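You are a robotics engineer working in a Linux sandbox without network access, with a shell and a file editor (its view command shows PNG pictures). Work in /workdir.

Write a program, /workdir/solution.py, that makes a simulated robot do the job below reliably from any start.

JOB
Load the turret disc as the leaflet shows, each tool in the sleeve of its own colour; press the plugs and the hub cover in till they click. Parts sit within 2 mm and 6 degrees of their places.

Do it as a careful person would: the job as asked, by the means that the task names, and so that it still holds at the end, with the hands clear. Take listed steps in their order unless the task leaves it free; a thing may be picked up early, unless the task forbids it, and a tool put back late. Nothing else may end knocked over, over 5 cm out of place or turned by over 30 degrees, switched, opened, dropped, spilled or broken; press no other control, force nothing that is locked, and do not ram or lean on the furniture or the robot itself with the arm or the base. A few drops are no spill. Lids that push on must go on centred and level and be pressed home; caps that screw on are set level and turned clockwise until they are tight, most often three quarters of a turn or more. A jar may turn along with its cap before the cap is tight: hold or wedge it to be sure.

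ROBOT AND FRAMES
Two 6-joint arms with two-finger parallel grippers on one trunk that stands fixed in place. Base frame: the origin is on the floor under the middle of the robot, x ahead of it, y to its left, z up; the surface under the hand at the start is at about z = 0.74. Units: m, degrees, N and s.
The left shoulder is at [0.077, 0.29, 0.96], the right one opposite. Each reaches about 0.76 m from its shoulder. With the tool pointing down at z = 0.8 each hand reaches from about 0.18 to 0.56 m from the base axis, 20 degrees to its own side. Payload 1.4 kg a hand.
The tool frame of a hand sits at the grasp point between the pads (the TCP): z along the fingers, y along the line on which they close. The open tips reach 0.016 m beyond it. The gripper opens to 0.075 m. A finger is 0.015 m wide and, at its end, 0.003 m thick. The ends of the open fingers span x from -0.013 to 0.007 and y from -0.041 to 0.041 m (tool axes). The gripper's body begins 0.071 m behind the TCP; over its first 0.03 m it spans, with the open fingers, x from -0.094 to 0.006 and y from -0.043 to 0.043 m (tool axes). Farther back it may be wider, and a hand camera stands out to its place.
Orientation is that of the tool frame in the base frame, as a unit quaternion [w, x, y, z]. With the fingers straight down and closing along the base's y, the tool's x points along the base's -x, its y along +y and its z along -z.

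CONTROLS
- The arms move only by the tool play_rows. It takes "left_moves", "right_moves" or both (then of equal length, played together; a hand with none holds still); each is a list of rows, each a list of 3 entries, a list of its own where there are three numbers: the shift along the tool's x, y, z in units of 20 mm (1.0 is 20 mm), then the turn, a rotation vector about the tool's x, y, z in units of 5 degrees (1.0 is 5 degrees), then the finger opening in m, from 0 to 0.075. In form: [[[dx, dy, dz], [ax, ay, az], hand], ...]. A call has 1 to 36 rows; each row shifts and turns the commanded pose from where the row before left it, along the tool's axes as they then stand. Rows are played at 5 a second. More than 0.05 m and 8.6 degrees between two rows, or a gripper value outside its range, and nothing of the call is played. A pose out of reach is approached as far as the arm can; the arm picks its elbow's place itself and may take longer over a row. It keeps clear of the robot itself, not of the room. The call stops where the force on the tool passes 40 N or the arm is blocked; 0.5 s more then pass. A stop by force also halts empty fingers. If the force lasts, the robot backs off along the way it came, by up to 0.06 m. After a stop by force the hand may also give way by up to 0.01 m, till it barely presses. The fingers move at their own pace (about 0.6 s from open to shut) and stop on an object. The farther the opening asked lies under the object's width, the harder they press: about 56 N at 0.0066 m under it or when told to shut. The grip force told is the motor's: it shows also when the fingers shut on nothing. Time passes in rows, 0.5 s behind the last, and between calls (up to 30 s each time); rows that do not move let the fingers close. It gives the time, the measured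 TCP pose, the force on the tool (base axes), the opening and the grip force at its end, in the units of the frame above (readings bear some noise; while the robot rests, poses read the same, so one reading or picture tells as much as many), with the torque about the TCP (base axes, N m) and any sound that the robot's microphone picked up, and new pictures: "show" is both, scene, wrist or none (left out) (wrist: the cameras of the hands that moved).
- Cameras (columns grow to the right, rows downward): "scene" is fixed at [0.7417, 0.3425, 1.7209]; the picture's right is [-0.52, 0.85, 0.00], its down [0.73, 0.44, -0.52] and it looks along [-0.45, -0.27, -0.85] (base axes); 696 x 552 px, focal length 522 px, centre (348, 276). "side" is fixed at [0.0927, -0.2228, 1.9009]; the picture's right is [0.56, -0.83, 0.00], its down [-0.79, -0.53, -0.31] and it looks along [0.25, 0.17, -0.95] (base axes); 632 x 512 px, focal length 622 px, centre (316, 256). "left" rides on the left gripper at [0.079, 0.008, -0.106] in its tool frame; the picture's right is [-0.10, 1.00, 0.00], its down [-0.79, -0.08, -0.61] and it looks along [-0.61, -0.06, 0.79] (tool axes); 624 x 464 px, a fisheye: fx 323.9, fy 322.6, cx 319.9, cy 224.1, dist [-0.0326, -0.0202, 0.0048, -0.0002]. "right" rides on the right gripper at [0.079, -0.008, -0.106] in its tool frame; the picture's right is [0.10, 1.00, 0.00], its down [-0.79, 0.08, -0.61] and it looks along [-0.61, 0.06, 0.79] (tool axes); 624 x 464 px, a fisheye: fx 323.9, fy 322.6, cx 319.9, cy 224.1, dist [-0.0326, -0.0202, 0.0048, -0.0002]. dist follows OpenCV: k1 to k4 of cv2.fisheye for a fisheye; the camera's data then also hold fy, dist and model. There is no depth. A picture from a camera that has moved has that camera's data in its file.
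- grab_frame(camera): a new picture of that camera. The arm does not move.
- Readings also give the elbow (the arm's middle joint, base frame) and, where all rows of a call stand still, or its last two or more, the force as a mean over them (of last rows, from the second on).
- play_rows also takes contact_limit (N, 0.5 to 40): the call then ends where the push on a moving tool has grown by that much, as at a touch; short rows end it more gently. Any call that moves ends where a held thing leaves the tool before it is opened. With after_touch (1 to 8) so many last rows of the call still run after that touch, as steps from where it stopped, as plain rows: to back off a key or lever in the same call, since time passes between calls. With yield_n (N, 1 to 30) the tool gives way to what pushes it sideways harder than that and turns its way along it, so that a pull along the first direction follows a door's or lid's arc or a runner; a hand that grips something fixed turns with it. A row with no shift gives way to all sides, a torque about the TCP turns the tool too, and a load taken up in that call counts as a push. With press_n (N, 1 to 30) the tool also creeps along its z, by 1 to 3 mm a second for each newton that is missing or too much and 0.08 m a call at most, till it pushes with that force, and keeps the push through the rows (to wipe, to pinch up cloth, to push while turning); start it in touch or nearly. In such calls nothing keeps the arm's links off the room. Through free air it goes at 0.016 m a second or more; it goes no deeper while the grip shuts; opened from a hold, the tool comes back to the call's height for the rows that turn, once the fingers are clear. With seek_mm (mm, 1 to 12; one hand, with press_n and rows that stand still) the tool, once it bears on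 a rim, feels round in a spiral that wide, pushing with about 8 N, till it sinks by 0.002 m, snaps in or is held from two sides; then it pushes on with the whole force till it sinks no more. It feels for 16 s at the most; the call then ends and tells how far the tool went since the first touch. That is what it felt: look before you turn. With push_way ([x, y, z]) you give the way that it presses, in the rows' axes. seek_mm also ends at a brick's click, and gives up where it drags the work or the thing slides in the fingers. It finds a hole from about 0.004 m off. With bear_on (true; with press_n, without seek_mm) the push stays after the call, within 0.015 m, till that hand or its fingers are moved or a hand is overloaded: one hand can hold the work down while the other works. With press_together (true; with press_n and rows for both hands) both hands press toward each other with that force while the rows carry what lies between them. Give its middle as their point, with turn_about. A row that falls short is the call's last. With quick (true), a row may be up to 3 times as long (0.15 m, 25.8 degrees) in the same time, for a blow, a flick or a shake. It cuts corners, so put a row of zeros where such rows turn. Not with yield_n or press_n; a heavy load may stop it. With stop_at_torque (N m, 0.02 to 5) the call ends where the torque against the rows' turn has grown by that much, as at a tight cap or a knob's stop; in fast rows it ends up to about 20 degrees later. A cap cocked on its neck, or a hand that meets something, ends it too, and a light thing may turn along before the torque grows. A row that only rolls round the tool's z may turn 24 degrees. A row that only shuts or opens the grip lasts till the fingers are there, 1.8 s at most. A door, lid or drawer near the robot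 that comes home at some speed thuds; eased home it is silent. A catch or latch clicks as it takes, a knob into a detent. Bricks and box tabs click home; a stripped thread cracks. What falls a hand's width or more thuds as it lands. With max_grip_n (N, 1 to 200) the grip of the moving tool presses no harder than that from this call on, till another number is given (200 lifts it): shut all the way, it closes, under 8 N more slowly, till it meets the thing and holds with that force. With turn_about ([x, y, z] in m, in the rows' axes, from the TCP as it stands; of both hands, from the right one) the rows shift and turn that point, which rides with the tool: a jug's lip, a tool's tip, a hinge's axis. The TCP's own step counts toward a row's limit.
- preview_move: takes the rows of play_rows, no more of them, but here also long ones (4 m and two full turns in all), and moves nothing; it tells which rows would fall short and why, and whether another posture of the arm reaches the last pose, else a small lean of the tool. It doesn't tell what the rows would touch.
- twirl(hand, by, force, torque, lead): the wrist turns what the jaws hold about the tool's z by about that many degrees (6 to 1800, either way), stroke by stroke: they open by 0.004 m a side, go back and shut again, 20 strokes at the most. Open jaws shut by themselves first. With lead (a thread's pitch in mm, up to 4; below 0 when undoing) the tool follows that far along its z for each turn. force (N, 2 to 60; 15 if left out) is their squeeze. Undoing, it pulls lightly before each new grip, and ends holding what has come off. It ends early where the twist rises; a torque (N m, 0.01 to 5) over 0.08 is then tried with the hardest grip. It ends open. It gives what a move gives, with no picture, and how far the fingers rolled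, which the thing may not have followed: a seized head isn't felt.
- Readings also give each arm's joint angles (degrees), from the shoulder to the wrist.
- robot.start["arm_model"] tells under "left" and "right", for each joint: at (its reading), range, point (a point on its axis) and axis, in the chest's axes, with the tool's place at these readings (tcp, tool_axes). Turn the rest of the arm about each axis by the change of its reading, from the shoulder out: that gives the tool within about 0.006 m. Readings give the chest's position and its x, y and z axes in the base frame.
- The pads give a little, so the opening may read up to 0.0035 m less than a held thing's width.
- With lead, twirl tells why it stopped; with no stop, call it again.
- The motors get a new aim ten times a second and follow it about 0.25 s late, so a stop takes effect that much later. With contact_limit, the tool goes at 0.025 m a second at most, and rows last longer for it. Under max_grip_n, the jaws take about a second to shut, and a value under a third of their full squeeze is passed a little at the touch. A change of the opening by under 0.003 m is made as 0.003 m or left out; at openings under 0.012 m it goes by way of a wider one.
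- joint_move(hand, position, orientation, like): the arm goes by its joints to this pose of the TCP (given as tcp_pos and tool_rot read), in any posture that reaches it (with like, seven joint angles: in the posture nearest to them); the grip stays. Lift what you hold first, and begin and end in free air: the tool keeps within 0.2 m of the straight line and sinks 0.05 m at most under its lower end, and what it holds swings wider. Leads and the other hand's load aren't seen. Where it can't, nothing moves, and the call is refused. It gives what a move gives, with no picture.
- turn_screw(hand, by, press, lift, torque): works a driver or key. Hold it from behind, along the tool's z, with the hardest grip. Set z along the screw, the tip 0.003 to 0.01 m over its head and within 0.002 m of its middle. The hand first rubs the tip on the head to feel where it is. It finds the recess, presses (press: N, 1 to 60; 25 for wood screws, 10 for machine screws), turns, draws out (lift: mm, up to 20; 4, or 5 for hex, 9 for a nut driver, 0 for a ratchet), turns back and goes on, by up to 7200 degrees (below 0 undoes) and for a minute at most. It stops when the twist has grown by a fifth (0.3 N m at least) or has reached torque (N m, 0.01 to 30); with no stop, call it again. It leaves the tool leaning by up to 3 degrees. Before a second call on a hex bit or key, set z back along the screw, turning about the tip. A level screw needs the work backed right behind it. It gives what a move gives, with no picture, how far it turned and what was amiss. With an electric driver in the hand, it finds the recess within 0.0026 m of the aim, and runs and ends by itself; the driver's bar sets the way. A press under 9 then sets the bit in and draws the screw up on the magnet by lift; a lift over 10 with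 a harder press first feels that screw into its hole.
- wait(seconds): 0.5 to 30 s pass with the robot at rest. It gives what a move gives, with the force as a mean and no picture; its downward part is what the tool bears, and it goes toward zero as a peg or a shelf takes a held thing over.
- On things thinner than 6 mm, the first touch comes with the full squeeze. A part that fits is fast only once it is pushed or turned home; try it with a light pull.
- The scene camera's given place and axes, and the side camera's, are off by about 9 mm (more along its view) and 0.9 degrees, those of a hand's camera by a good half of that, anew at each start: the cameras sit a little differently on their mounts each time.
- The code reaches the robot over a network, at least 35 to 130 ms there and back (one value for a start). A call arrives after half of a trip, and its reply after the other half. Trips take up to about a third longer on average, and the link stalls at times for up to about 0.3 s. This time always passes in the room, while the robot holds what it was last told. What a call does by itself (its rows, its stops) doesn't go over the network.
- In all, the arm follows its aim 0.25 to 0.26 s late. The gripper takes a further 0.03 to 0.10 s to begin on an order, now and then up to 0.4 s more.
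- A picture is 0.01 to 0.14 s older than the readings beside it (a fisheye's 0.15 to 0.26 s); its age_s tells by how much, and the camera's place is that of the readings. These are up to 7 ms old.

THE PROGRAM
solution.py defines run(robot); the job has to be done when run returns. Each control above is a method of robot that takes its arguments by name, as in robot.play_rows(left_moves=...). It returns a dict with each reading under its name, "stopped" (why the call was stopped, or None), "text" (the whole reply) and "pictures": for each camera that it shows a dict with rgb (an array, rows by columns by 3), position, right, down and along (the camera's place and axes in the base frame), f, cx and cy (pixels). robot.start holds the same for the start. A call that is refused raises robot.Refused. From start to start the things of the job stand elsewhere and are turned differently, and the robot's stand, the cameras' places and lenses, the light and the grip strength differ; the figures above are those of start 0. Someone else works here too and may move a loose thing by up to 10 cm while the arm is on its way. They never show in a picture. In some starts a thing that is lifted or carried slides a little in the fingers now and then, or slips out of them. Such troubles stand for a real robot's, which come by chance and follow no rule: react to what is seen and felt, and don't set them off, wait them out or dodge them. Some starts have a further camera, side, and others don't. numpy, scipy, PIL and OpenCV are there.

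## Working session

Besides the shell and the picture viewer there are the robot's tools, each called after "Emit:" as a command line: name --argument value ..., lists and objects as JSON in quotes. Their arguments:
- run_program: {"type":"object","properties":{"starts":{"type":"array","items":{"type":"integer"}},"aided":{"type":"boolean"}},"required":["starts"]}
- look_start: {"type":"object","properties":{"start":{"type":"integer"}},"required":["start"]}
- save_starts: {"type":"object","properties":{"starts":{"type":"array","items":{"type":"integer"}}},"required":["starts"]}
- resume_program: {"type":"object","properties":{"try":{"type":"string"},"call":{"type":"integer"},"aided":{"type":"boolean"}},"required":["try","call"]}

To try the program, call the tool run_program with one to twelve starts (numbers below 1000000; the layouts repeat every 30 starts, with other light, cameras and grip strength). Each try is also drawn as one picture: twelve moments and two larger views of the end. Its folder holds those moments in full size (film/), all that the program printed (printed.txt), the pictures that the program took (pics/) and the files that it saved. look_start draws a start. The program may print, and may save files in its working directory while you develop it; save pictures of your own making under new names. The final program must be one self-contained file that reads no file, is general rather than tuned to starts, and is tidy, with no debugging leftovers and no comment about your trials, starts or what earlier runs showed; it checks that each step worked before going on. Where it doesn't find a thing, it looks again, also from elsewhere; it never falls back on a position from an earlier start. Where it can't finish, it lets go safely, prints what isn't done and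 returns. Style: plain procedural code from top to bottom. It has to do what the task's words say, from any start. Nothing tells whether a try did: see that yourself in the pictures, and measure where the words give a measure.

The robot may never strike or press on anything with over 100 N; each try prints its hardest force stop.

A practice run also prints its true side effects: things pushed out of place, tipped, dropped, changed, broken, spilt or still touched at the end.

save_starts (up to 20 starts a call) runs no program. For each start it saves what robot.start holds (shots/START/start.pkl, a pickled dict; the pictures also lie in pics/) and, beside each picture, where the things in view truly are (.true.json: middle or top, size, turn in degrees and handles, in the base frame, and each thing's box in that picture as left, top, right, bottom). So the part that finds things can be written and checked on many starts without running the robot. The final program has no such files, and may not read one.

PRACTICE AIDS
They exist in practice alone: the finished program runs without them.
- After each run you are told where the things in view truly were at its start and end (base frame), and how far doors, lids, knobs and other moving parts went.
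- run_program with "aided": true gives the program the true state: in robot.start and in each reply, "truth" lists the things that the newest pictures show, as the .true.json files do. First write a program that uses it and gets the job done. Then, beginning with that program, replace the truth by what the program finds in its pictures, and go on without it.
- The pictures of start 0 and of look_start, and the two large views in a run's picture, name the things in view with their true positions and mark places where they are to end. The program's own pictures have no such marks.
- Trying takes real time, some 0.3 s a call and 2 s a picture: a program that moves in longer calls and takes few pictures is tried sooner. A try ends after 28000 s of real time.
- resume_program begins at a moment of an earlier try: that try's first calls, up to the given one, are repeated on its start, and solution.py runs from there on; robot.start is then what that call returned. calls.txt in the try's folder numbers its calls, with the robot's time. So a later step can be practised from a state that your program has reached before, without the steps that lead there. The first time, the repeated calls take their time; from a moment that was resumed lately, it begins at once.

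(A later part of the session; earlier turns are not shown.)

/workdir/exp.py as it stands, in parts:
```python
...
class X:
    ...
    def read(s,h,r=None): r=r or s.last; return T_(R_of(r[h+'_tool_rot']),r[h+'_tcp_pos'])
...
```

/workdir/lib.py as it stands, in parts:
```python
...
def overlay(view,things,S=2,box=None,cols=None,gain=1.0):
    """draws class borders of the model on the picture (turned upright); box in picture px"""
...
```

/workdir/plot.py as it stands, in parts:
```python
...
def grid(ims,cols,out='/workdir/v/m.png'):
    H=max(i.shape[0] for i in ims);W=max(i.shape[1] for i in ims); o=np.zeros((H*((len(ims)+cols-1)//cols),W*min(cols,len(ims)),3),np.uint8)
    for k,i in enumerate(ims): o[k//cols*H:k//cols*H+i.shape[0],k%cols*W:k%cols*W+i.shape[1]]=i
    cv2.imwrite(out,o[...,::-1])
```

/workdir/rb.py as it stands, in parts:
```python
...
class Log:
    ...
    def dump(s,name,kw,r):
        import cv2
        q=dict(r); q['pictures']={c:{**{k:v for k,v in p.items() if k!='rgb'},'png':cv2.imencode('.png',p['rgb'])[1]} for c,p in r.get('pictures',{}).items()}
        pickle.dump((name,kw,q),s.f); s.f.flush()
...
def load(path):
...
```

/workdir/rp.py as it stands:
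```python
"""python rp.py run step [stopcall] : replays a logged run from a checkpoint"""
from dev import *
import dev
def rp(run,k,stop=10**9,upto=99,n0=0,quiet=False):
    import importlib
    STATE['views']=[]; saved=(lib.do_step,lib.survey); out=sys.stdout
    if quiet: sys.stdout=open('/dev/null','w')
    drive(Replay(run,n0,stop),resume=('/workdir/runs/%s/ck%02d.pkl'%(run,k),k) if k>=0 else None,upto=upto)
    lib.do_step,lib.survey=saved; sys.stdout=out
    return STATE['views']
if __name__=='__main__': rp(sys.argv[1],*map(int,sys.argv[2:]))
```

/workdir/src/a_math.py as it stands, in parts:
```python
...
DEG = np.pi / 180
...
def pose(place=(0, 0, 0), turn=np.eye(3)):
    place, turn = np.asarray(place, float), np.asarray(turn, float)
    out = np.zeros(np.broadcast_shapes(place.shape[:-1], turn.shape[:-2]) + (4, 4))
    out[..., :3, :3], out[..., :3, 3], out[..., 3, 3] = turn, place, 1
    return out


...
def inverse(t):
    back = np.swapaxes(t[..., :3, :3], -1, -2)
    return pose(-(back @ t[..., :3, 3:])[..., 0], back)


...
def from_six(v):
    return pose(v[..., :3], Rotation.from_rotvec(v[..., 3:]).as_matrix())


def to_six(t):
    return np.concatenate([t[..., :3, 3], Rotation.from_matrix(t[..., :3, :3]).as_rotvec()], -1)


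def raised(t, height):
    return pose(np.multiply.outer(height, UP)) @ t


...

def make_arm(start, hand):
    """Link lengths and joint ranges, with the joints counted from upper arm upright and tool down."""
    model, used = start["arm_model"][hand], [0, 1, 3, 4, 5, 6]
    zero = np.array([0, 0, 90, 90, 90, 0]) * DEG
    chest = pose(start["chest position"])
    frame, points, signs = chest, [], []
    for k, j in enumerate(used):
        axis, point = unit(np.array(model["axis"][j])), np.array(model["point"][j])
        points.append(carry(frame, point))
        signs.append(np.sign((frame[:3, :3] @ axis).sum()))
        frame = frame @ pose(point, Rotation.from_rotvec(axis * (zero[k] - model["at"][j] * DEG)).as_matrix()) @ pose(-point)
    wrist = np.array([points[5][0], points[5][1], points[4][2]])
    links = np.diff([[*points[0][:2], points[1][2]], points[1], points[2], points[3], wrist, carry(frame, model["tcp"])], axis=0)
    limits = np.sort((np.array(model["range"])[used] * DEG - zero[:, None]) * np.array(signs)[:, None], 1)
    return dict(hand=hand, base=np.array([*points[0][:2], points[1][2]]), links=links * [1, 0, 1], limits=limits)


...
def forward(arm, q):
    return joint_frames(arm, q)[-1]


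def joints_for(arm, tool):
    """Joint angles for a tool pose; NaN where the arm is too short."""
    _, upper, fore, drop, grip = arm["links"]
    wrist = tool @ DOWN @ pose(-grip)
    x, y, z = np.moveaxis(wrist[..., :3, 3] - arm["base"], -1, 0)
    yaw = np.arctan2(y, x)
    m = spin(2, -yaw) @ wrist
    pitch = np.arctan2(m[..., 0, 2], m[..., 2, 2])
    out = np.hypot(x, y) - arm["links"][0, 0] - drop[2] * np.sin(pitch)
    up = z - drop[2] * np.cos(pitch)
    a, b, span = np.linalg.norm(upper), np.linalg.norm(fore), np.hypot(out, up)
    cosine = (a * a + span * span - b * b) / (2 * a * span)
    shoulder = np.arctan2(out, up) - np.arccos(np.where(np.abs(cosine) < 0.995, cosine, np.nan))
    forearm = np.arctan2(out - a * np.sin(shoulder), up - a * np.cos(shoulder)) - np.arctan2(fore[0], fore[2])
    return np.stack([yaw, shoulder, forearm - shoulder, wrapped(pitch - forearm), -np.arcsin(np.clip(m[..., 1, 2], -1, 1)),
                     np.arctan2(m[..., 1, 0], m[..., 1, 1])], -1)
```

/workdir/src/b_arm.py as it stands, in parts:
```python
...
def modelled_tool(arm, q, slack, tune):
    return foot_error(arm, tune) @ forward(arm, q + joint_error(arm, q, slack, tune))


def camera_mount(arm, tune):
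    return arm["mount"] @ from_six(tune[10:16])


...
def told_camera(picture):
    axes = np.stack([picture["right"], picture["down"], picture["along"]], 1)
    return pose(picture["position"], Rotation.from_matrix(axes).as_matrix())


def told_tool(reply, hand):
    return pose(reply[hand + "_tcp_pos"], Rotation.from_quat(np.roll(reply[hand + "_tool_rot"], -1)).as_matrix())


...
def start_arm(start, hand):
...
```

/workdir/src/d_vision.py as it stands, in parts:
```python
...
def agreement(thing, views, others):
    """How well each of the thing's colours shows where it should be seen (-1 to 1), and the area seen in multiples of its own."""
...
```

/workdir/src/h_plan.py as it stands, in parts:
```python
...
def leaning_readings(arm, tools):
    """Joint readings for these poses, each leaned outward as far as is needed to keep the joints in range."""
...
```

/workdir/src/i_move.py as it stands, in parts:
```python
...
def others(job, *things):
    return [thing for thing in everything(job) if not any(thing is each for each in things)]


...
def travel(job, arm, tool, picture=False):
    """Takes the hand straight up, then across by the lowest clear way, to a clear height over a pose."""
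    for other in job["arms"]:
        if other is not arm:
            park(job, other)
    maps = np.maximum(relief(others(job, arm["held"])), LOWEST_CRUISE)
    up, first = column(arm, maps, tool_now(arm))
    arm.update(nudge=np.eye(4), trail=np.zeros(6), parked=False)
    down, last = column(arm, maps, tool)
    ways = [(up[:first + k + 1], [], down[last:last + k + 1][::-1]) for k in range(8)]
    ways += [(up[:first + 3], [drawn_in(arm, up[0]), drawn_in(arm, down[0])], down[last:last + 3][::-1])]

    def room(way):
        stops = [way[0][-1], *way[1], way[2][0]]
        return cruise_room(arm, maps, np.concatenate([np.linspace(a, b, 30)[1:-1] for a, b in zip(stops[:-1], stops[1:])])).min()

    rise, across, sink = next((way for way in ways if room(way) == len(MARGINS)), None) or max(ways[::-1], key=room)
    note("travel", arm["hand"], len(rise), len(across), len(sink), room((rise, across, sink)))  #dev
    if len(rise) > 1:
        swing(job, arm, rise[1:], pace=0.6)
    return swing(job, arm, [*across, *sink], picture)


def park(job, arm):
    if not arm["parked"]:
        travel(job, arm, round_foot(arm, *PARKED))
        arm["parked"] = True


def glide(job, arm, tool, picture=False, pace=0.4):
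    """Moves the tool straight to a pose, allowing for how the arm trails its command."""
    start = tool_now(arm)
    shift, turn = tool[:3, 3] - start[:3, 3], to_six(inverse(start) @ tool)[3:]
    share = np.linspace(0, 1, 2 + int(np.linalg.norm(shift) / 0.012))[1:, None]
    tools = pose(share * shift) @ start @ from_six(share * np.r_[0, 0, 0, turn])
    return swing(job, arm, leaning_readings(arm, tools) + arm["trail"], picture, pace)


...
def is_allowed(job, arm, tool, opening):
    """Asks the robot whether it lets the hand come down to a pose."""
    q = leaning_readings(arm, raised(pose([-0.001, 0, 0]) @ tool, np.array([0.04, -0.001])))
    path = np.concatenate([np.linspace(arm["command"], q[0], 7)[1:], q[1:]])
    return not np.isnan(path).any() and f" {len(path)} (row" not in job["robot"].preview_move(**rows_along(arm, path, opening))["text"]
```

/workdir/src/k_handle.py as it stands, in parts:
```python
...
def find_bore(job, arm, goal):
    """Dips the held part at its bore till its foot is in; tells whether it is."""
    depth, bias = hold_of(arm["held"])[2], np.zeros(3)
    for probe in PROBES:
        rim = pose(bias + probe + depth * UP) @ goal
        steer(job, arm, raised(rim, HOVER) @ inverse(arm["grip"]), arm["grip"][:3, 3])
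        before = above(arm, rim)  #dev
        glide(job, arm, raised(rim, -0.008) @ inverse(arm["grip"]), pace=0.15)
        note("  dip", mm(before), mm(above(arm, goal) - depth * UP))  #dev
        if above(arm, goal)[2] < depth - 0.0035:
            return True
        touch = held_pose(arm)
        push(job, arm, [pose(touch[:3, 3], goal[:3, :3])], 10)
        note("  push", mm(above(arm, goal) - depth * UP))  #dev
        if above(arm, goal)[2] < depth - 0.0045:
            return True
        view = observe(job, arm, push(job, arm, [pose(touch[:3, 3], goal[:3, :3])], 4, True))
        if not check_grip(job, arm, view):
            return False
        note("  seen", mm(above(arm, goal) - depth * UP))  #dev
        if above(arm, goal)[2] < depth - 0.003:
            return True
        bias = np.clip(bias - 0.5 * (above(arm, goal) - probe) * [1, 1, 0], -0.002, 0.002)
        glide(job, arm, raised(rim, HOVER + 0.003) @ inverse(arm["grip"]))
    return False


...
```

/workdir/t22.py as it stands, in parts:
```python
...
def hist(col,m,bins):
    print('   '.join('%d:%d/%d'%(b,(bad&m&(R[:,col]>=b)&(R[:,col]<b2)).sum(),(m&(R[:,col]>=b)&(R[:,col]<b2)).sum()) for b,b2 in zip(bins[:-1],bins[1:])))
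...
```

```bash
cd /workdir; export OMP_NUM_THREADS=1 OPENBLAS_NUM_THREADS=1; cat > t25.py <<'E'
from lib import *
f=open('runs/024_start2/log.pkl','rb'); st=pickle.load(f)[2]; A={h:make_arm(st,h) for h in HANDS}; R={h:[] for h in HANDS}; C={h:[] for h in HANDS}; idle=[]
while True:
    try: n,kw,r=pickle.load(f)
    except EOFError: break
    if n!='play_rows': continue
    for h in HANDS:
        q=joints_for(A[h],told_tool(r,h))/DEG; j=np.array(r[h+'_joint angles'])[[0,1,3,4,5,6]]
        if h+'_moves' in kw and not np.isnan(q).any():
            R[h].append((q,j))
            if h in r['pictures']: C[h].append(to_six(inverse(told_tool(r,h))@told_camera(r['pictures'][h])))
        elif h=='left': idle.append((r[h+'_tcp_pos'],r[h+'_tool_rot'],r[h+'_joint angles']))
for h in HANDS:
    q,j=[np.array(x) for x in zip(*R[h])]; s=np.sign([np.corrcoef(q[:,k],j[:,k])[0,1] for k in range(6)]); d=q-s*j
    print(h,len(q),s,d.mean(0),d.std(0)); c=np.array(C[h]); print(' cam vs tcp',c[:,:3].std(0)*1000,c[:,3:].std(0)/DEG)
for x in idle[10:16]: print(x)
E
python t25.py
```

```text
left 123 [-1.  1.  1.  1.  1.  1.] [  0.018   0.046 -90.041 -90.    -90.002  -0.02 ] [0.041 0.068 0.125 0.102 0.054 0.05 ]
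 cam vs tcp [0.371 0.268 0.194] [0.064 0.065 0.055]
right 170 [ 1.  1.  1.  1. -1. -1.] [  0.006   0.015 -90.003 -90.003  89.997  -0.011] [0.04  0.075 0.13  0.097 0.052 0.058]
 cam vs tcp [0.35  0.472 0.207] [0.066 0.072 0.043]
([0.2455, 0.4835, 1.0199], [0.0, -0.382, 0.924, 0.001], [-44.7, 7.8, 0.0, 87.2, 85.1, 90.1, 0.2])
([0.2452, 0.4833, 1.0199], [0.0, -0.382, 0.924, 0.001], [-44.7, 7.7, 0.0, 87.2, 85.1, 90.1, 0.2])
([0.2452, 0.4833, 1.02], [0.0, -0.382, 0.924, 0.001], [-44.7, 7.7, 0.0, 87.2, 85.1, 90.1, 0.2])
([0.2452, 0.4833, 1.02], [0.0, -0.382, 0.924, 0.001], [-44.7, 7.7, 0.0, 87.2, 85.1, 90.1, 0.2])
([0.2452, 0.4833, 1.02], [0.0, -0.382, 0.924, 0.001], [-44.7, 7.7, 0.0, 87.2, 85.1, 90.1, 0.2])
([0.2452, 0.4833, 1.02], [0.0, -0.382, 0.924, 0.001], [-44.7, 7.7, 0.0, 87.2, 85.1, 90.1, 0.2])
```

```bash
cd /workdir; export OMP_NUM_THREADS=1 OPENBLAS_NUM_THREADS=1; cat >> t25.py <<'E'
f=open('runs/024_start2/log.pkl','rb'); pickle.load(f); E=[]
while True:
    try: n,kw,r=pickle.load(f)
    except EOFError: break
    if n=='play_rows' and 'right' in r['pictures']:
        h='right'; j=(np.array(r[h+'_joint angles'])[[0,1,3,4,5,6]]*[1,1,1,1,-1,-1]+[0,0,-90,-90,90,0])*DEG; F=forward(A[h],j); T=told_tool(r,h); Cm=told_camera(r['pictures'][h]); p=r['pictures'][h]
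        E.append(np.r_[to_six(inverse(F)@T),to_six(inverse(F)@Cm),to_six(inverse(T)@Cm)])
E=np.array(E); E=(E-np.median(E,0)).reshape(-1,3,6)*np.r_[[1000]*3,[1/DEG]*3]; print(E.std(0)); print(np.median(np.abs(E),0)*1.48); print({k:v for k,v in p.items() if k!='png'})
E
python t25.py | tail -7
```

```text
[[0.247 0.274 0.285 0.059 0.064 0.052]
 [0.344 0.425 0.257 0.065 0.062 0.046]
 [0.349 0.468 0.208 0.066 0.071 0.043]]
[[0.247 0.232 0.252 0.067 0.066 0.045]
 [0.314 0.467 0.289 0.069 0.055 0.046]
 [0.246 0.485 0.23  0.075 0.072 0.041]]
{'position': array([ 0.478, -0.385,  0.972]), 'right': array([ 0.192,  0.982, -0.004]), 'down': array([ 0.55 , -0.104,  0.829]), 'along': array([ 0.813, -0.161, -0.56 ]), 'f': 323.9, 'cx': 319.9, 'cy': 224.1, 'fy': 322.6, 'dist': array([-0.033, -0.02 ,  0.005, -0.   ]), 'model': 'fisheye', 'age_s': 0.233}
```

```bash
cd /workdir; export OMP_NUM_THREADS=1 OPENBLAS_NUM_THREADS=1; cat >> t25.py <<'E'
print([p[k].tolist() for k in ('position','right','down','along')], r['right_tcp_pos'], r['right_tool_rot'])
print(E[:12,2].round(2))
E
python t25.py | tail -13
```

```text
[[0.4778, -0.3852, 0.9724], [0.1915, 0.9815, -0.0039], [0.55, -0.104, 0.8287], [0.8129, -0.1608, -0.5597]] [0.5854, -0.4065, 0.8965] [0.157, 0.142, 0.977, -0.01]
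[[-0.18 -0.72  0.07 -0.09  0.14  0.09]
 [-0.13 -0.3  -0.03 -0.03  0.04 -0.08]
 [ 0.11  0.14  0.14  0.11 -0.04 -0.04]
 [-0.08  0.52 -0.24  0.09  0.02  0.04]
 [ 0.11  0.32  0.1   0.06 -0.04 -0.01]
 [-0.17  0.46  0.24 -0.03 -0.02  0.01]
 [-0.06 -0.12 -0.2  -0.08 -0.03 -0.1 ]
 [ 0.07 -0.09 -0.09  0.02 -0.05  0.  ]
 [ 0.13 -0.33 -0.12  0.    0.08  0.03]
 [ 0.16 -0.14 -0.09  0.04 -0.02 -0.03]
 [ 0.08 -0.5   0.16 -0.08  0.01 -0.04]
 [-0.14 -0.74  0.07 -0.03  0.08  0.03]]
```

```bash
cd /workdir; export OMP_NUM_THREADS=1 OPENBLAS_NUM_THREADS=1; cat > t26.py <<'E'
from rp import *
import lib
# disc fixes from all pictures of a run; compare pose sources and backlash models
def gather(run):
    f=open('runs/%s/log.pkl'%run,'rb'); st=pickle.load(f)[2]; A={h:start_arm(st,h) if 0 else make_arm(st,h) for h in HANDS}; aim={h:told_tool(st,h) for h in HANDS}; out={}; n=0; hist={h:[joints_for(A[h],aim[h])[0]] for h in HANDS}
    while True:
        try: nm,kw,r=pickle.load(f)
        except EOFError: break
        n+=1
        if nm!='play_rows': continue
        for h in HANDS:
            if h+'_moves' in kw:
                for d,t,w in kw[h+'_moves']: aim[h]=aim[h]@from_six(np.r_[np.array(d)*0.02,np.array(t)*5*DEG])
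                q=joints_for(A[h],told_tool(r,h)); hist[h].append(q[0])
                if h in r['pictures']:
                    j=(np.array(r[h+'_joint angles'])[[0,1,3,4,5,6]]*([1,1,1,1,-1,-1] if h=='right' else [-1,1,1,1,1,1])+[0,0,-90,-90,90 if h=='right' else -90,0])*DEG
                    out[n]=dict(h=h,q=q,j=j,cam=told_camera(r['pictures'][h]),T=told_tool(r,h),c=joints_for(A[h],aim[h]),hist=list(hist[h][-6:]),F=r[h+'_force'])
    return out
D=[]
for run in ('024_start2','024_start8'):
    G=gather(run); V=rp(run,-1,quiet=True)
    for v in V:
        disc=[t for t in v['things'] if t['name']=='disc'][0]
        if np.linalg.norm((v['tool']-disc['pose'])[:2,3])<0.115: D.append(dict(G[v['n']],run=run,true=v['camera'],slack=v['slack'],arm={k:v['arm'][k] for k in ('base','links','limits','tune','mount','hand')},qc=v['joints'],n=v['n']))
pickle.dump(D,open('v/d26.pkl','wb')); print(len(D))
E
python t26.py 2>&1 | tail -3; cat > t27.py <<'E'
from lib import *
D=pickle.load(open('v/d26.pkl','rb'))
for src in ('qc','q','j'):
    R=[];X=[];grp=[]
    for d in D:
        a=d['arm']; T=d['true']@inverse(camera_mount(a,a['tune'])); M=modelled_tool(a,d[src],0,a['tune']); e=(T-M)[:3,3]; az=d['q'][0]
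        R.append([e@[np.cos(az),np.sin(az),0],e@[-np.sin(az),np.cos(az),0],e[2]]); X.append([d['slack'],(d['c']-d['q'])[0]/DEG,(d['qc']-d['q'])[0]/DEG]); grp.append(d['run']+d['h'])
    R=np.array(R)*1000; X=np.array(X); G=np.array([[g==u for u in set(grp)] for g in grp],float)
    def res(cols,k):
        A=np.c_[X[:,cols],G]; w=np.linalg.lstsq(A,R[:,k],rcond=None)[0]; return '%.2f %s'%((R[:,k]-A@w).std(),w[:len(cols)].round(2))
    print(src,'rad',res([],0),'z',res([],2),'| tang',res([],1),'|',res([0],1),'|',res([1],1),'|',res([0,1,2],1))
E
python t27.py
```

```text
/workdir/src/d_vision.py:32: RuntimeWarning: invalid value encountered in cast
  return valid[np.clip(at[..., 1], 0, valid.shape[0] - 1).astype(int), np.clip(at[..., 0], 0, valid.shape[1] - 1).astype(int)] > 0
57
qc rad 0.44 [] z 0.74 [] | tang 1.07 [] | 0.79 [-0.86] | 1.04 [-1.17] | 0.79 [-0.87 -0.   -1.17]
q rad 0.50 [] z 0.72 [] | tang 1.12 [] | 0.82 [-0.91] | 1.07 [-1.37] | 0.80 [-0.89  0.02  3.47]
j rad 0.53 [] z 0.76 [] | tang 1.09 [] | 0.81 [-0.86] | 1.05 [-1.27] | 0.81 [-0.85 -0.    1.84]
```

```bash
cd /workdir; python - <<'E'
def sub(p,a,b):
    s=open(p).read(); assert a in s,(p,a); open(p,'w').write(s.replace(a,b))
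sub('src/a_math.py','np.where(np.abs(cosine) < 0.995, cosine, np.nan)','np.where(np.abs(cosine) < 1.002, np.clip(cosine, -1, 1), np.nan)')
sub('src/a_math.py','''    return dict(hand=hand, base''','''    limits[2, 0] = max(limits[2, 0], STRAIGHTEST)
    return dict(hand=hand, base''')
sub('src/a_math.py','''def make_arm(''','''STRAIGHTEST = -60 * DEG


def make_arm(''')
sub('src/i_move.py','''    for other in job["arms"]:
        if other is not arm:
            park(job, other)
    maps''','''    make_way(job, arm)
    maps''')
sub('src/i_move.py','''def glide(''','''def make_way(job, arm):
    park(job, job["arms"][arm is job["arms"][0]])


def glide(''')
sub('src/i_move.py','''    q = leaning_readings(arm, raised(pose([-0.001''','''    if tool[0, 3] > 0.3:
        return True
    make_way(job, arm)
    q = leaning_readings(arm, raised(pose([-0.001''')
sub('src/k_handle.py','raised(rim, -0.008)','raised(rim, -0.01)')
E
cat > sub.py <<'E'
def sub(p,a,b):
    p='/workdir/'+p if '/' in p or p.endswith('.py') else __import__('glob').glob('/workdir/src/%s_*.py'%p)[0]
    s=open(p).read(); assert s.count(a)>=1,(p,a); open(p,'w').write(s.replace(a,b))
E
grep -v "not allowed\|travel\|observe\|confirm\|grip" runs/024_start8/out.txt | head -70 | cut -c1-150
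```

```text
  22 missing []
  22 STEP 0 cover None sim 52 real 69 cpu 25
  24 PLAN cover None right c1.7 lean-10 j456 -58,5,-15>-17,-6,64 gap8 at (213.8 -180.2 740.1)
  27   down (-0.2 0.4 3.5)
  29   shut (-1.0 0.2 -1.0) width 53.1
  37   dip (-0.1 -0.2 3.7) (0.5 0.4 -6.7)
  38   press 12 (-0.6 1.8 -2.5) False
  39   press 20 (-1.3 1.9 -4.5) False
  40   press 28 (-2.8 1.1 -6.9) False
  41     ! stopped in row 5 (right hand): the arm was blocked (hand on something outside); the commanded pose is now the measured one stops so far: 1 
  41   press 36 (1.0 0.0 1.3) False
  44   seated? (0.1 -0.1 0.6) [-0.0 -0.1 -0.0] 0.75 0.56
  44 STEP 1 plug 5 sim 112 real 115 cpu 26
Not done: plug 5
  96 STEP 2 plug 2 sim 112 real 149 cpu 45
 104 PLAN plug 2 right c1.2 lean-4 j456 -13,6,-48>-24,2,5 gap8 at (230.3 163.1 740.0)
 110   down (-0.9 -0.9 1.1)
 114   shut (-0.3 0.7 1.2) width 21.0
 122   dip (1.3 0.3 3.0) (0.4 0.6 -1.8)
 123   push (-1.3 1.2 -11.9)
 124     ! None heard: snap | stops so far: 1
 124   press 12 (-0.9 1.1 -1.4) True
 127   seated? (1.0 0.4 -1.2) [-0.4 1.1 0.0] 0.79 0.88
 127 STEP 3 plug 7 sim 177 real 190 cpu 50
 153 PLAN plug 7 right c2.3 lean-4 j456 -50,6,-75>-20,-1,71 gap8 at (191.6 56.4 740.0)
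 156     ! None right hand out of reach, approached as far as the arm can: row 8 (row 8: the arm would meet the robot's body; short by 0.011 m and 0.0
 156 LOST plug
 165 PLAN plug 7 left c1.7 lean-4 j456 -55,-4,38>-37,-2,3 gap8 at (191.7 56.4 740.0)
 168 LOST plug
 176 PLAN plug 7 left c1.7 lean-4 j456 -55,-4,38>-37,-2,3 gap8 at (191.8 56.4 740.0)
 179 LOST plug
 187 PLAN plug 7 left c1.7 lean-4 j456 -55,-4,38>-37,-2,3 gap8 at (191.7 56.3 740.0)
 190 LOST plug
 198 PLAN plug 7 left c1.7 lean-4 j456 -55,-4,38>-37,-2,3 gap8 at (191.5 56.3 740.0)
 201 LOST plug
 209 PLAN plug 7 left c1.7 lean-4 j456 -55,-4,38>-37,-2,3 gap8 at (191.7 56.5 740.0)
 212 LOST plug
 220 PLAN plug 7 left c1.7 lean-4 j456 -55,-4,38>-37,-2,3 gap8 at (191.7 56.2 740.0)
 223 LOST plug
 231 PLAN plug 7 left c1.7 lean-4 j456 -55,-4,38>-37,-2,3 gap8 at (191.7 56.3 740.0)
 234 LOST plug
Not done: plug 7
 240 STEP 4 holder 4 sim 417 real 381 cpu 72
 242 PLAN holder 4 left c0.5 lean8 j456 -61,-3,-18>-25,-8,-57 gap8 at (294.8 470.6 740.1)
 248   down (1.8 1.9 4.4)
 250   shut (-1.1 -0.4 -0.9) width 43.8
 259   dip (1.4 1.2 3.4) (0.7 0.8 -4.9)
 260   slide (0.6 0.7 7.4)
 262   slide (0.9 -0.7 0.5)
 265   seated? (0.4 0.4 0.5) [0.5 0.3 -0.4] 0.77 0.72
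 265 STEP 5 holder 3 sim 460 real 436 cpu 73
 267 PLAN holder 3 left c1.0 lean2 j456 -33,0,48>-20,-4,-93 gap8 at (470.1 461.8 740.2)
 272   down (0.1 1.4 3.1)
 276   shut (-0.5 -0.2 0.1) width 43.8
 285   dip (0.9 0.3 3.6) (0.1 0.9 -4.2)
 286   slide (0.8 1.3 13.4)
 288   slide (0.6 0.3 -1.0)
 291   seated? (-0.4 0.4 -0.1) [0.5 0.3 -0.3] 0.78 0.69
 291 STEP 6 holder 1 sim 508 real 494 cpu 75
 293 PLAN holder 1 left c0.5 lean2 j456 -43,-3,-62>-33,-2,2 gap8 at (428.8 214.1 746.2)
 298   down (-0.8 1.2 2.0)
 300   shut (-0.7 0.2 -0.5) width 43.8
 309   dip (0.3 0.1 5.1) (0.8 -0.4 -6.4)
 310   slide (1.5 -0.7 12.7)
 312   slide (2.3 -0.9 -0.0)
 315   seated? (-0.1 -0.3 0.4) [-0.6 0.1 -0.3] 0.79 0.76
 315 STEP 7 holder 6 sim 545 real 534 cpu 76
 317 PLAN holder 6 left c0.4 lean2 j456 -26,0,55>-40,-1,23 gap8 at (529.5 228.0 740.1)
 323   down (-0.4 0.5 1.9)
 327   shut (-0.2 0.6 -2.6) width 43.8
```

```bash
cd /workdir; export OMP_NUM_THREADS=1 OPENBLAS_NUM_THREADS=1; sed -n '/^ 165 PLAN/,/^ 168 LOST/p' runs/024_start8/out.txt; cat > t28.py <<'E'
from rp import *
def calls(run,n0=0):
    f=open('/workdir/runs/%s/log.pkl'%run,'rb'); n=n0-1
    while True:
        try: x=pickle.load(f)
        except EOFError: return
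        n+=1; yield (n,*x)
if __name__=='__main__':
  for n,nm,kw,r in calls('024_start8'):
    if 37<=n<=44: print(n,r['right_force'],r['right_tcp_pos'],[(t['name'],t['centre'],t['foot_top_z']) for t in r.get('truth',{}).get('things',[]) if 'cover' in t['name']] if isinstance(r.get('truth'),dict) else [(t['name'],t['centre'],t['foot_top_z']) for t in r.get('truth') or [] if 'cover' in t['name']], len(r.get('truth') or []))
    if n>44: break
  V=rp('024_start8',3,168,quiet=True)
  grid([overlay(v,[t for t in v['things'] if t['name'] in ('plug','platform')]+v['hand'],1,None,gain=1.5) for v in V[-2:]],2)
E
python t28.py
```

```text
 165 PLAN plug 7 left c1.7 lean-4 j456 -55,-4,38>-37,-2,3 gap8 at (191.7 56.4 740.0)
 165 travel right 1 0 1 6
 166 travel left 1 0 1 6
 167   observe (0.1 1.5 -1.1) [-0.1 -0.0 -0.1] 0.75 615
 167   confirm (0.1 -0.1 -0.0) 0.40 0.78 seen 0.45
 168   observe (0.1 -1.6 1.4) [0.2 0.1 -0.1] 0.67 172
 168   confirm (0.0 0.0 0.0) 0.00 0.00 seen 0.00
 168 LOST plug
37 [-0.5, 0.5, 0.3] [0.3765, 0.051, 0.8183] [] 16
38 [1.1, 1.8, 10.4] [0.376, 0.0518, 0.8146] [] 16
39 [-4.4, -3.6, 18.4] [0.3756, 0.0517, 0.8126] [] 16
40 [-0.1, -1.0, 26.4] [0.3731, 0.052, 0.8102] [] 16
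41 [0.5, 0.3, 1.8] [0.3764, 0.0511, 0.8182] [] 16
42 [-0.4, 0.7, 3.8] [0.3764, 0.0514, 0.8164] [] 16
43 [6.4, 9.6, 3.0] [0.3735, 0.0517, 0.817] [] 16
44 [-0.8, -1.1, -0.7] [0.3738, 0.0495, 0.8341] [] 16Traceback (most recent call last):
  File "/workdir/t28.py", line 13, in <module>
    grid([overlay(v,[t for t in v['things'] if t['name'] in ('plug','platform')]+v['hand'],1,None,gain=1.5) for v in V[-2:]],2)
    ~~~~^^^^^^^^^^^^^^^^^^^^^^^^^^^^^^^^^^^^^^^^^^^^^^^^^^^^^^^^^^^^^^^^^^^^^^^^^^^^^^^^^^^^^^^^^^^^^^^^^^^^^^^^^^^^^^^^^^^^^^^
  File "/workdir/plot.py", line 14, in grid
    H=max(i.shape[0] for i in ims);W=max(i.shape[1] for i in ims); o=np.zeros((H*((len(ims)+cols-1)//cols),W*min(cols,len(ims)),3),np.uint8)
ValueError: max() iterable argument is empty
```

```bash
cd /workdir; python - <<'E'
from sub import sub
sub('h','"cover": (10.5, 54, 8)','"cover": (13, 54, 8)')
sub('j','''        return True
    return False


def squared''','''        return True
    return agreement(part, [view], others(job, part))[1] < 0.2


def squared''')
sub('j','''    """Refits a loose part to a picture; tells whether it is there."""''','''    """Refits a loose part to a picture; tells whether it is there, as far as the picture shows its place."""''')
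sub('k','''        raise RuntimeError("no bore")''','''        raise RuntimeError("no bore")''')
sub('k','for force in (12, 20, 28, 36):','for force in (14, 22, 30, 38):')
E
```

```text
(no output)
```

Emit:
run_program --starts '[0,1,2,3,4,8]'

```text
start 0: the program ran to its end; ended at 1321 s after 675 calls; force stops 1, the hardest at 40 N; side effects: none; picture: runs/025_start0/film.png
truly, at the start (base frame, m): tool holder middle [0.206, 0.378, 0.775], turned 22.0 degrees; red reducing sleeve middle [0.309, -0.335, 0.758], turned 128.0 degrees; spotting drill middle [0.44, -0.458, 0.786], turned -90.0 degrees; tool holder middle [0.303, 0.087, 0.775], turned -164.0 degrees; blue reducing sleeve middle [0.501, -0.256, 0.758], turned -49.0 degrees; twist drill middle [0.44, -0.296, 0.798], turned -90.0 degrees; tool holder middle [0.222, 0.148, 0.775], turned 26.0 degrees; green reducing sleeve middle [0.443, -0.5, 0.758], turned -2.0 degrees; reamer middle [0.44, -0.404, 0.794], turned -90.0 degrees; tool holder middle [0.239, 0.28, 0.775], turned -114.0 degrees; white reducing sleeve middle [0.214, -0.251, 0.758], turned -145.0 degrees; countersink middle [0.529, -0.085, 0.782], turned -177.0 degrees; tool holder middle [0.525, 0.227, 0.775], turned 104.0 degrees; orange reducing sleeve middle [0.322, -0.452, 0.758], turned 24.0 degrees; bar stop middle [0.416, -0.183, 0.778], turned 165.0 degrees; blanking plug middle [0.208, -0.139, 0.753], turned 153.0 degrees
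truly, at the end (base frame, m): tool holder middle [0.295, -0.05, 0.799], turned -180.0 degrees; red reducing sleeve middle [0.295, -0.05, 0.826], turned -172.0 degrees; spotting drill middle [0.295, -0.05, 0.849], turned -14.0 degrees; tool holder middle [0.32, -0.11, 0.799], turned -135.0 degrees; blue reducing sleeve middle [0.32, -0.11, 0.826], turned -19.0 degrees; twist drill middle [0.32, -0.11, 0.86], turned -65.0 degrees; tool holder middle [0.465, -0.05, 0.799], turned 1.0 degrees; green reducing sleeve middle [0.44, -0.11, 0.826], turned 111.0 degrees; reamer middle [0.546, -0.059, 0.747], turned -148.0 degrees; tool holder middle [0.44, -0.11, 0.799], turned -44.0 degrees; white reducing sleeve middle [0.465, -0.05, 0.826], turned -12.0 degrees; countersink middle [0.465, -0.05, 0.848], turned -147.0 degrees; tool holder middle [0.38, 0.035, 0.799], turned 90.0 degrees; orange reducing sleeve middle [0.38, 0.035, 0.826], turned 101.0 degrees; bar stop middle [0.38, 0.035, 0.844], turned 121.0 degrees; blanking plug middle [0.44, 0.01, 0.802], turned -117.0 degrees

start 1: the program ran to its end; ended at 1041 s after 549 calls; force stops 0; side effects: none; picture: runs/025_start1/film.png
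truly, at the start (base frame, m): tool holder middle [0.261, 0.221, 0.775], turned 17.0 degrees; red reducing sleeve middle [0.359, -0.254, 0.758], turned 81.0 degrees; spotting drill middle [0.49, -0.358, 0.786], turned -90.0 degrees; tool holder middle [0.248, 0.14, 0.775], turned 77.0 degrees; blue reducing sleeve middle [0.559, -0.352, 0.758], turned 109.0 degrees; twist drill middle [0.49, -0.196, 0.798], turned -90.0 degrees; tool holder middle [0.431, 0.51, 0.775], turned -86.0 degrees; green reducing sleeve middle [0.325, 0.165, 0.758], turned -165.0 degrees; reamer middle [0.49, -0.304, 0.794], turned -90.0 degrees; tool holder middle [0.66, 0.362, 0.775], turned -8.0 degrees; white reducing sleeve middle [0.585, 0.002, 0.758], turned 133.0 degrees; countersink middle [0.521, 0.153, 0.782], turned 103.0 degrees; tool holder middle [0.576, 0.242, 0.775], turned 24.0 degrees; orange reducing sleeve middle [0.381, -0.314, 0.758], turned 94.0 degrees; bar stop middle [0.385, -0.483, 0.778], turned 77.0 degrees; blanking plug middle [0.345, 0.466, 0.753], turned -125.0 degrees
truly, at the end (base frame, m): tool holder middle [0.43, 0.135, 0.799], turned 90.0 degrees; red reducing sleeve middle [0.345, 0.05, 0.826], turned 126.0 degrees; spotting drill middle [0.345, 0.05, 0.849], turned -30.0 degrees; tool holder middle [0.49, -0.01, 0.799], turned -45.0 degrees; blue reducing sleeve middle [0.37, -0.01, 0.826], turned 168.0 degrees; twist drill middle [0.37, -0.01, 0.86], turned -60.0 degrees; tool holder middle [0.37, -0.01, 0.799], turned -135.0 degrees; green reducing sleeve middle [0.49, -0.01, 0.826], turned -151.0 degrees; reamer middle [0.49, -0.01, 0.856], turned -61.0 degrees; tool holder middle [0.345, 0.05, 0.799], turned 180.0 degrees; white reducing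 sleeve middle [0.515, 0.05, 0.826], turned 102.0 degrees; countersink middle [0.515, 0.05, 0.848], turned 28.0 degrees; tool holder middle [0.515, 0.05, 0.799], turned 1.0 degrees; orange reducing sleeve middle [0.43, 0.135, 0.826], turned 137.0 degrees; bar stop middle [0.43, 0.135, 0.844], turned 152.0 degrees; blanking plug middle [0.43, -0.035, 0.802], turned 161.0 degrees

start 2: the program ran to its end; ended at 844 s after 461 calls; force stops 0; side effects: none; picture: runs/025_start2/film.png
truly, at the start (base frame, m): tool holder middle [0.266, 0.206, 0.775], turned 137.0 degrees; red reducing sleeve middle [0.323, -0.292, 0.758], turned -100.0 degrees; spotting drill middle [0.49, -0.458, 0.786], turned -90.0 degrees; tool holder middle [0.526, 0.385, 0.775], turned 64.0 degrees; blue reducing sleeve middle [0.258, -0.284, 0.758], turned 35.0 degrees; twist drill middle [0.49, -0.296, 0.798], turned -90.0 degrees; tool holder middle [0.505, 0.12, 0.781], turned 176.0 degrees; green reducing sleeve middle [0.373, -0.219, 0.758], turned 10.0 degrees; reamer middle [0.49, -0.404, 0.794], turned -90.0 degrees; tool holder middle [0.347, 0.217, 0.775], turned -19.0 degrees; white reducing sleeve middle [0.416, -0.542, 0.758], turned 113.0 degrees; countersink middle [0.544, -0.119, 0.782], turned -149.0 degrees; tool holder middle [0.349, 0.131, 0.775], turned -119.0 degrees; orange reducing sleeve middle [0.568, -0.4, 0.758], turned -159.0 degrees; bar stop middle [0.567, -0.312, 0.778], turned -114.0 degrees; blanking plug middle [0.261, 0.318, 0.753], turned 0.0 degrees
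truly, at the end (base frame, m): tool holder middle [0.345, -0.05, 0.799], turned -180.0 degrees; red reducing sleeve middle [0.345, -0.05, 0.826], turned -57.0 degrees; spotting drill middle [0.345, -0.05, 0.849], turned -14.0 degrees; tool holder middle [0.43, 0.035, 0.799], turned 90.0 degrees; blue reducing sleeve middle [0.369, -0.11, 0.826], turned 33.0 degrees; twist drill middle [0.369, -0.11, 0.86], turned -60.0 degrees; tool holder middle [0.37, -0.11, 0.799], turned -135.0 degrees; green reducing sleeve middle [0.49, -0.11, 0.826], turned 25.0 degrees; reamer middle [0.49, -0.11, 0.856], turned -45.0 degrees; tool holder middle [0.49, -0.11, 0.799], turned -45.0 degrees; white reducing sleeve middle [0.515, -0.05, 0.826], turned 168.0 degrees; countersink middle [0.515, -0.05, 0.848], turned -71.0 degrees; tool holder middle [0.515, -0.05, 0.799], turned 0.0 degrees; orange reducing sleeve middle [0.43, 0.035, 0.826], turned -100.0 degrees; bar stop middle [0.43, 0.034, 0.844], turned -70.0 degrees; blanking plug middle [0.43, -0.135, 0.802], turned 29.0 degrees

start 3: the program ran to its end; ended at 1283 s after 607 calls; force stops 0; side effects: none; picture: runs/025_start3/film.png
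truly, at the start (base frame, m): tool holder middle [0.55, 0.428, 0.775], turned -134.0 degrees; red reducing sleeve middle [0.48, -0.404, 0.77], turned 168.0 degrees; spotting drill middle [0.54, -0.458, 0.786], turned -90.0 degrees; tool holder middle [0.394, 0.135, 0.775], turned -57.0 degrees; blue reducing sleeve middle [0.318, -0.178, 0.758], turned 26.0 degrees; twist drill middle [0.54, -0.296, 0.798], turned -90.0 degrees; tool holder middle [0.684, 0.208, 0.775], turned -60.0 degrees; green reducing sleeve middle [0.601, -0.298, 0.758], turned -32.0 degrees; reamer middle [0.54, -0.404, 0.794], turned -90.0 degrees; tool holder middle [0.461, 0.408, 0.775], turned 51.0 degrees; white reducing sleeve middle [0.301, -0.337, 0.758], turned -165.0 degrees; countersink middle [0.645, -0.015, 0.782], turned 66.0 degrees; tool holder middle [0.385, 0.394, 0.775], turned 110.0 degrees; orange reducing sleeve middle [0.607, -0.138, 0.758], turned 49.0 degrees; bar stop middle [0.379, -0.373, 0.778], turned 11.0 degrees; blanking plug middle [0.313, 0.332, 0.753], turned 9.0 degrees
truly, at the end (base frame, m): tool holder middle [0.42, -0.11, 0.799], turned -135.0 degrees; red reducing sleeve middle [0.395, -0.05, 0.826], turned -160.0 degrees; spotting drill middle [0.416, -0.023, 0.805], turned 87.0 degrees; tool holder middle [0.565, -0.05, 0.799], turned -1.0 degrees; blue reducing sleeve middle [0.42, -0.11, 0.826], turned 29.0 degrees; twist drill middle [0.42, -0.11, 0.86], turned -57.0 degrees; tool holder middle [0.395, -0.05, 0.799], turned 180.0 degrees; green reducing sleeve middle [0.54, -0.11, 0.826], turned -7.0 degrees; reamer middle [0.54, -0.11, 0.856], turned -60.0 degrees; tool holder middle [0.54, -0.11, 0.799], turned -45.0 degrees; white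 reducing sleeve middle [0.565, -0.05, 0.826], turned -179.0 degrees; countersink middle [0.645, -0.015, 0.782], turned 66.0 degrees; tool holder middle [0.48, 0.035, 0.799], turned 90.0 degrees; orange reducing sleeve middle [0.48, 0.035, 0.826], turned 76.0 degrees; bar stop middle [0.48, 0.035, 0.844], turned 72.0 degrees; blanking plug middle [0.42, 0.01, 0.802], turned -19.0 degrees

start 4: the program ran to its end; ended at 1415 s after 683 calls; force stops 0; side effects: none; picture: runs/025_start4/film.png
truly, at the start (base frame, m): tool holder middle [0.388, 0.396, 0.775], turned 51.0 degrees; red reducing sleeve middle [0.328, -0.376, 0.758], turned -95.0 degrees; spotting drill middle [0.547, -0.443, 0.786], turned -89.0 degrees; tool holder middle [0.634, 0.227, 0.775], turned 19.0 degrees; blue reducing sleeve middle [0.306, -0.257, 0.758], turned -110.0 degrees; twist drill middle [0.544, -0.281, 0.798], turned -89.0 degrees; tool holder middle [0.369, 0.054, 0.775], turned 76.0 degrees; green reducing sleeve middle [0.639, -0.287, 0.758], turned 155.0 degrees; reamer middle [0.546, -0.389, 0.794], turned -89.0 degrees; tool holder middle [0.36, 0.278, 0.775], turned 2.0 degrees; white reducing sleeve middle [0.564, -0.53, 0.758], turned -32.0 degrees; countersink middle [0.43, -0.372, 0.782], turned 158.0 degrees; tool holder middle [0.33, 0.192, 0.775], turned -102.0 degrees; orange reducing sleeve middle [0.425, -0.223, 0.758], turned -48.0 degrees; bar stop middle [0.402, -0.425, 0.778], turned 107.0 degrees; blanking plug middle [0.621, 0.132, 0.753], turned 149.0 degrees
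truly, at the end (base frame, m): tool holder middle [0.565, -0.05, 0.799], turned 1.0 degrees; red reducing sleeve middle [0.401, -0.044, 0.812], turned -42.0 degrees; spotting drill middle [0.464, -0.009, 0.805], turned -75.0 degrees; tool holder middle [0.375, 0.212, 0.762], turned -91.0 degrees; blue reducing sleeve middle [0.42, -0.11, 0.826], turned -94.0 degrees; twist drill middle [0.42, -0.11, 0.86], turned -61.0 degrees; tool holder middle [0.48, 0.035, 0.799], turned 89.0 degrees; green reducing sleeve middle [0.54, -0.11, 0.826], turned 172.0 degrees; reamer middle [0.54, -0.11, 0.856], turned -45.0 degrees; tool holder middle [0.54, -0.11, 0.799], turned -47.0 degrees; white reducing sleeve middle [0.566, -0.05, 0.826], turned 14.0 degrees; countersink middle [0.535, -0.065, 0.836], turned 157.0 degrees; tool holder middle [0.42, -0.11, 0.799], turned -135.0 degrees; orange reducing sleeve middle [0.48, 0.035, 0.826], turned -16.0 degrees; bar stop middle [0.48, 0.035, 0.844], turned 167.0 degrees; blanking plug middle [0.48, -0.135, 0.802], turned 119.0 degrees

start 8: the program ran to its end; ended at 1059 s after 564 calls; force stops 0; side effects: none; picture: runs/025_start8/film.png
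truly, at the start (base frame, m): tool holder middle [0.521, 0.237, 0.775], turned 143.0 degrees; red reducing sleeve middle [0.476, -0.264, 0.758], turned -72.0 degrees; spotting drill middle [0.428, -0.341, 0.786], turned -91.0 degrees; tool holder middle [0.457, 0.468, 0.775], turned 166.0 degrees; blue reducing sleeve middle [0.286, -0.357, 0.758], turned 29.0 degrees; twist drill middle [0.429, -0.179, 0.798], turned -91.0 degrees; tool holder middle [0.421, 0.221, 0.781], turned -168.0 degrees; green reducing sleeve middle [0.202, -0.101, 0.758], turned -51.0 degrees; reamer middle [0.428, -0.287, 0.794], turned -91.0 degrees; tool holder middle [0.282, 0.473, 0.775], turned 109.0 degrees; white reducing sleeve middle [0.52, -0.182, 0.758], turned -117.0 degrees; countersink middle [0.491, 0.158, 0.782], turned 84.0 degrees; tool holder middle [0.588, 0.317, 0.775], turned 21.0 degrees; orange reducing sleeve middle [0.495, -0.111, 0.758], turned 112.0 degrees; bar stop middle [0.203, -0.011, 0.778], turned -96.0 degrees; blanking plug middle [0.187, 0.06, 0.753], turned -2.0 degrees
truly, at the end (base frame, m): tool holder middle [0.38, 0.135, 0.799], turned 90.0 degrees; red reducing sleeve middle [0.295, 0.05, 0.826], turned -13.0 degrees; spotting drill middle [0.295, 0.05, 0.849], turned -15.0 degrees; tool holder middle [0.44, -0.01, 0.799], turned -46.0 degrees; blue reducing sleeve middle [0.272, -0.386, 0.755], turned -10.0 degrees; twist drill middle [0.319, -0.01, 0.86], turned -61.0 degrees; tool holder middle [0.32, -0.01, 0.799], turned -135.0 degrees; green reducing sleeve middle [0.44, -0.01, 0.826], turned -96.0 degrees; reamer middle [0.44, -0.01, 0.856], turned -75.0 degrees; tool holder middle [0.465, 0.05, 0.799], turned 0.0 degrees; white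 reducing sleeve middle [0.465, 0.05, 0.826], turned -87.0 degrees; countersink middle [0.491, 0.158, 0.782], turned 84.0 degrees; tool holder middle [0.295, 0.05, 0.799], turned 180.0 degrees; orange reducing sleeve middle [0.38, 0.135, 0.826], turned 141.0 degrees; bar stop middle [0.208, 0.038, 0.752], turned -150.0 degrees; blanking plug middle [0.32, 0.11, 0.802], turned -18.0 degrees
```

```bash
cd /workdir; for d in runs/025*; do echo == $d; grep "LOST\|Not done\|Error\|END\|  !\|not allowed" $d/out.txt | grep -v "heard: snap" | cut -c1-190 | head -14; done
```

```text
== runs/025_start0
  48 LOST plug
 100     ! stopped in row 1 (left hand): the arm was blocked; the commanded pose is now the measured one stops so far: 1 | stopped in row 1 (left hand): the arm was blocked; the commanded po
 105   not allowed right c18.8 lean20 j456 -82,13,31>-64,0,-6 gap4 at (213.0 -64.5 740.1)
 106   not allowed right c20.2 lean26 j456 -89,17,32>-74,0,-6 gap4 at (213.0 -64.5 740.1)
 107   not allowed right c22.0 lean32 j456 -97,22,33>-84,0,-6 gap4 at (213.0 -64.5 740.1)
 108   not allowed right c24.3 lean38 j456 -105,27,34>-95,-1,-6 gap4 at (213.0 -64.5 740.1)
 109   not allowed right c26.6 lean44 j456 -115,32,35>-106,38,49 gap4 at (213.0 -64.5 740.1) STAGED (290.0 -220.0)
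 304     ! stopped in row 6 (left hand): the force on the tool passed its limit at 40 N (the readings are from after the stop); the commanded pose is now the measured one stops so far: 2, th
 529     ! stopped in row 5 (right hand): the held thing left the tool; the commanded pose is now the measured one stops so far: 2, the hardest at 40 N | stopped in row 5 (right hand): the h
 531 LOST orange tool
 609 LOST green tool
Not done: green tool 3
 675 END sim 1321 real 1306 cpu 88
== runs/025_start1
  25 LOST cover
 306     ! stopped in row 5 (right hand): the held thing left the tool; the commanded pose is now the measured one stopped in row 5 (right hand): the held thing left the tool; the commanded 
 308 LOST white sleeve
 549 END sim 1041 real 1087 cpu 60
== runs/025_start2
  68   not allowed right c3.3 lean2 j456 -61,1,41>-42,0,2 gap8 at (239.1 -34.2 740.2)
 461 END sim 844 real 931 cpu 56
== runs/025_start3
 310     ! stopped in row 4 (right hand): the held thing left the tool; the commanded pose is now the measured one stopped in row 4 (right hand): the held thing left the tool; the commanded 
 312 LOST green sleeve
 427 LOST white tool
 434 LOST white tool
 441 LOST white tool
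 449 LOST white tool
 458 LOST white tool
 473 LOST white tool
 480 LOST white tool
Not done: white tool 4
 556 LOST red tool
Not done: red tool 0
 607 END sim 1283 real 1214 cpu 89
== runs/025_start4
 111     ! stopped in row 6 (left hand): the arm was blocked; the commanded pose is now the measured one stops so far: 1 | stopped in row 6 (left hand): the arm was blocked; the commanded po
 297     ! None left hand out of reach, approached as far as the arm can: row 1 (row 1: the arm can't take that pose from this posture; short by 0.0 m and 3.0 degrees) | stops so far: 2
 324 LOST holder
Not done: holder 0
 476 LOST red sleeve
Not done: red sleeve 0
 524     ! stopped in row 10 (right hand): the arm was blocked; the commanded pose is now the measured one stops so far: 3 | stopped in row 10 (right hand): the arm was blocked; the commande
 526     ! stopped in row 16 (right hand): the arm was blocked; the commanded pose is now the measured one stops so far: 4 | stopped in row 16 (right hand): the arm was blocked; the commande
 533 LOST white tool
 553     ! None right hand out of reach, approached as far as the arm can: row 7 (row 7: joint 4 at its end (1 is at the shoulder); short by 0.007 m and 3.0 degrees) | stops so far: 4
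Not done: white tool 4
 633 LOST red tool
Not done: red tool 0
 683 END sim 1415 real 1373 cpu 97
== runs/025_start8
  45   not allowed left c0.4 lean2 j456 -66,-3,-45>-29,-2,-4 gap8 at (229.8 163.0 740.1)
  46   not allowed left c0.4 lean2 j456 -69,-3,-53>-29,-2,-4 gap8 at (235.6 259.7 740.0)
  47   not allowed left c0.5 lean8 j456 -71,-8,-48>-40,-2,-4 gap8 at (229.8 163.0 740.1)
  48   not allowed left c0.5 lean2 j456 -69,-3,-67>-29,-2,-4 gap8 at (235.6 259.7 740.0)
  49   not allowed left c0.5 lean8 j456 -71,-8,-57>-40,-2,-4 gap8 at (235.6 259.7 740.0)
  50   not allowed left c0.6 lean2 j456 -69,0,75>-29,-2,-4 gap8 at (235.6 259.7 740.0)
  51   not allowed left c0.6 lean2 j456 -66,-3,-31>-29,-2,-4 gap8 at (229.8 163.0 740.1)
  77     ! stopped in row 2 (left hand): the arm was blocked; the commanded pose is now the measured one stops so far: 1 | stopped in row 2 (left hand): the arm was blocked; the commanded po
  82   not allowed right c0.3 lean8 j456 -35,5,19>-44,1,-8 gap8 at (229.8 163.0 740.1)
  83   not allowed right c0.6 lean8 j456 -36,3,5>-44,1,-8 gap8 at (229.8 163.0 740.1)
 341     ! stopped in row 5 (right hand): the held thing left the tool; the commanded pose is now the measured one stops so far: 2 | stopped in row 5 (right hand): the held thing left the to
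 343 LOST blue sleeve
Not done: blue sleeve 1
Not done: white tool 4
```

```bash
cd /workdir; ls runs | tail -7; tail -n 3 runs/025_start8/out.txt
grep -h "press\|snap\|STEP [0-3] " runs/025_start{0,1,2,3,4,8}/out.txt | sed 's/! None heard: snap.*/SNAP/; s/ sim.*//' | awk '/STEP/{printf "\n%s:",$4;next}{ if($2=="press") printf " %s/%s",$3,$6; else if ($2=="SNAP") printf " SNAP"; else printf " ?"}'
```

```text
024_start8
025_start0
025_start1
025_start2
025_start3
025_start4
025_start8
 563   seated? (0.6 -0.2 -0.6) [0.1 0.2 -0.0] 0.67 0.66
 563 travel right 1 0 1 6
 564 END sim 1059 real 1053 cpu 73

cover: 14/-1.6) SNAP 22/-3.6)
plug: 14/-1.0) SNAP 22/-3.3)
plug: 14/-1.2) 22/-3.4) SNAP 30/-12.1)
plug: 14/-0.1) SNAP 22/-2.1)
cover: SNAP 14/-2.2)
plug: 14/0.0) SNAP 22/-2.8)
plug: 14/-1.3) SNAP 22/-3.9)
plug: 14/0.1) SNAP 22/-1.5)
cover: 14/-2.6) SNAP 22/-4.8)
plug: 14/-3.2) 22/-5.5) SNAP 30/-10.3)
plug: 14/-3.9) SNAP 22/-8.5)
plug: 14/-1.8) 22/-5.3) SNAP 30/-11.7)
cover: SNAP 14/-2.5)
plug: 14/-3.2) SNAP 22/-8.3)
plug: 14/-0.5) SNAP 22/-2.3)
plug: 14/-2.9) SNAP 22/-5.3)
cover: 14/-2.9) SNAP 22/-6.3)
plug: 14/-4.2) SNAP 22/-9.1)
plug: SNAP
plug: 14/-3.1) 22/-7.0) 30/0.7) ? 38/-0.8)
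cover: SNAP 14/-2.9)
plug: 14/-0.6) 22/-1.2) 30/-3.1) SNAP 38/-8.8)
plug: 14/-0.4) 22/-1.5) 30/-8.0) ? 38/0.3)
plug: SNAP 14/-0.3)
```

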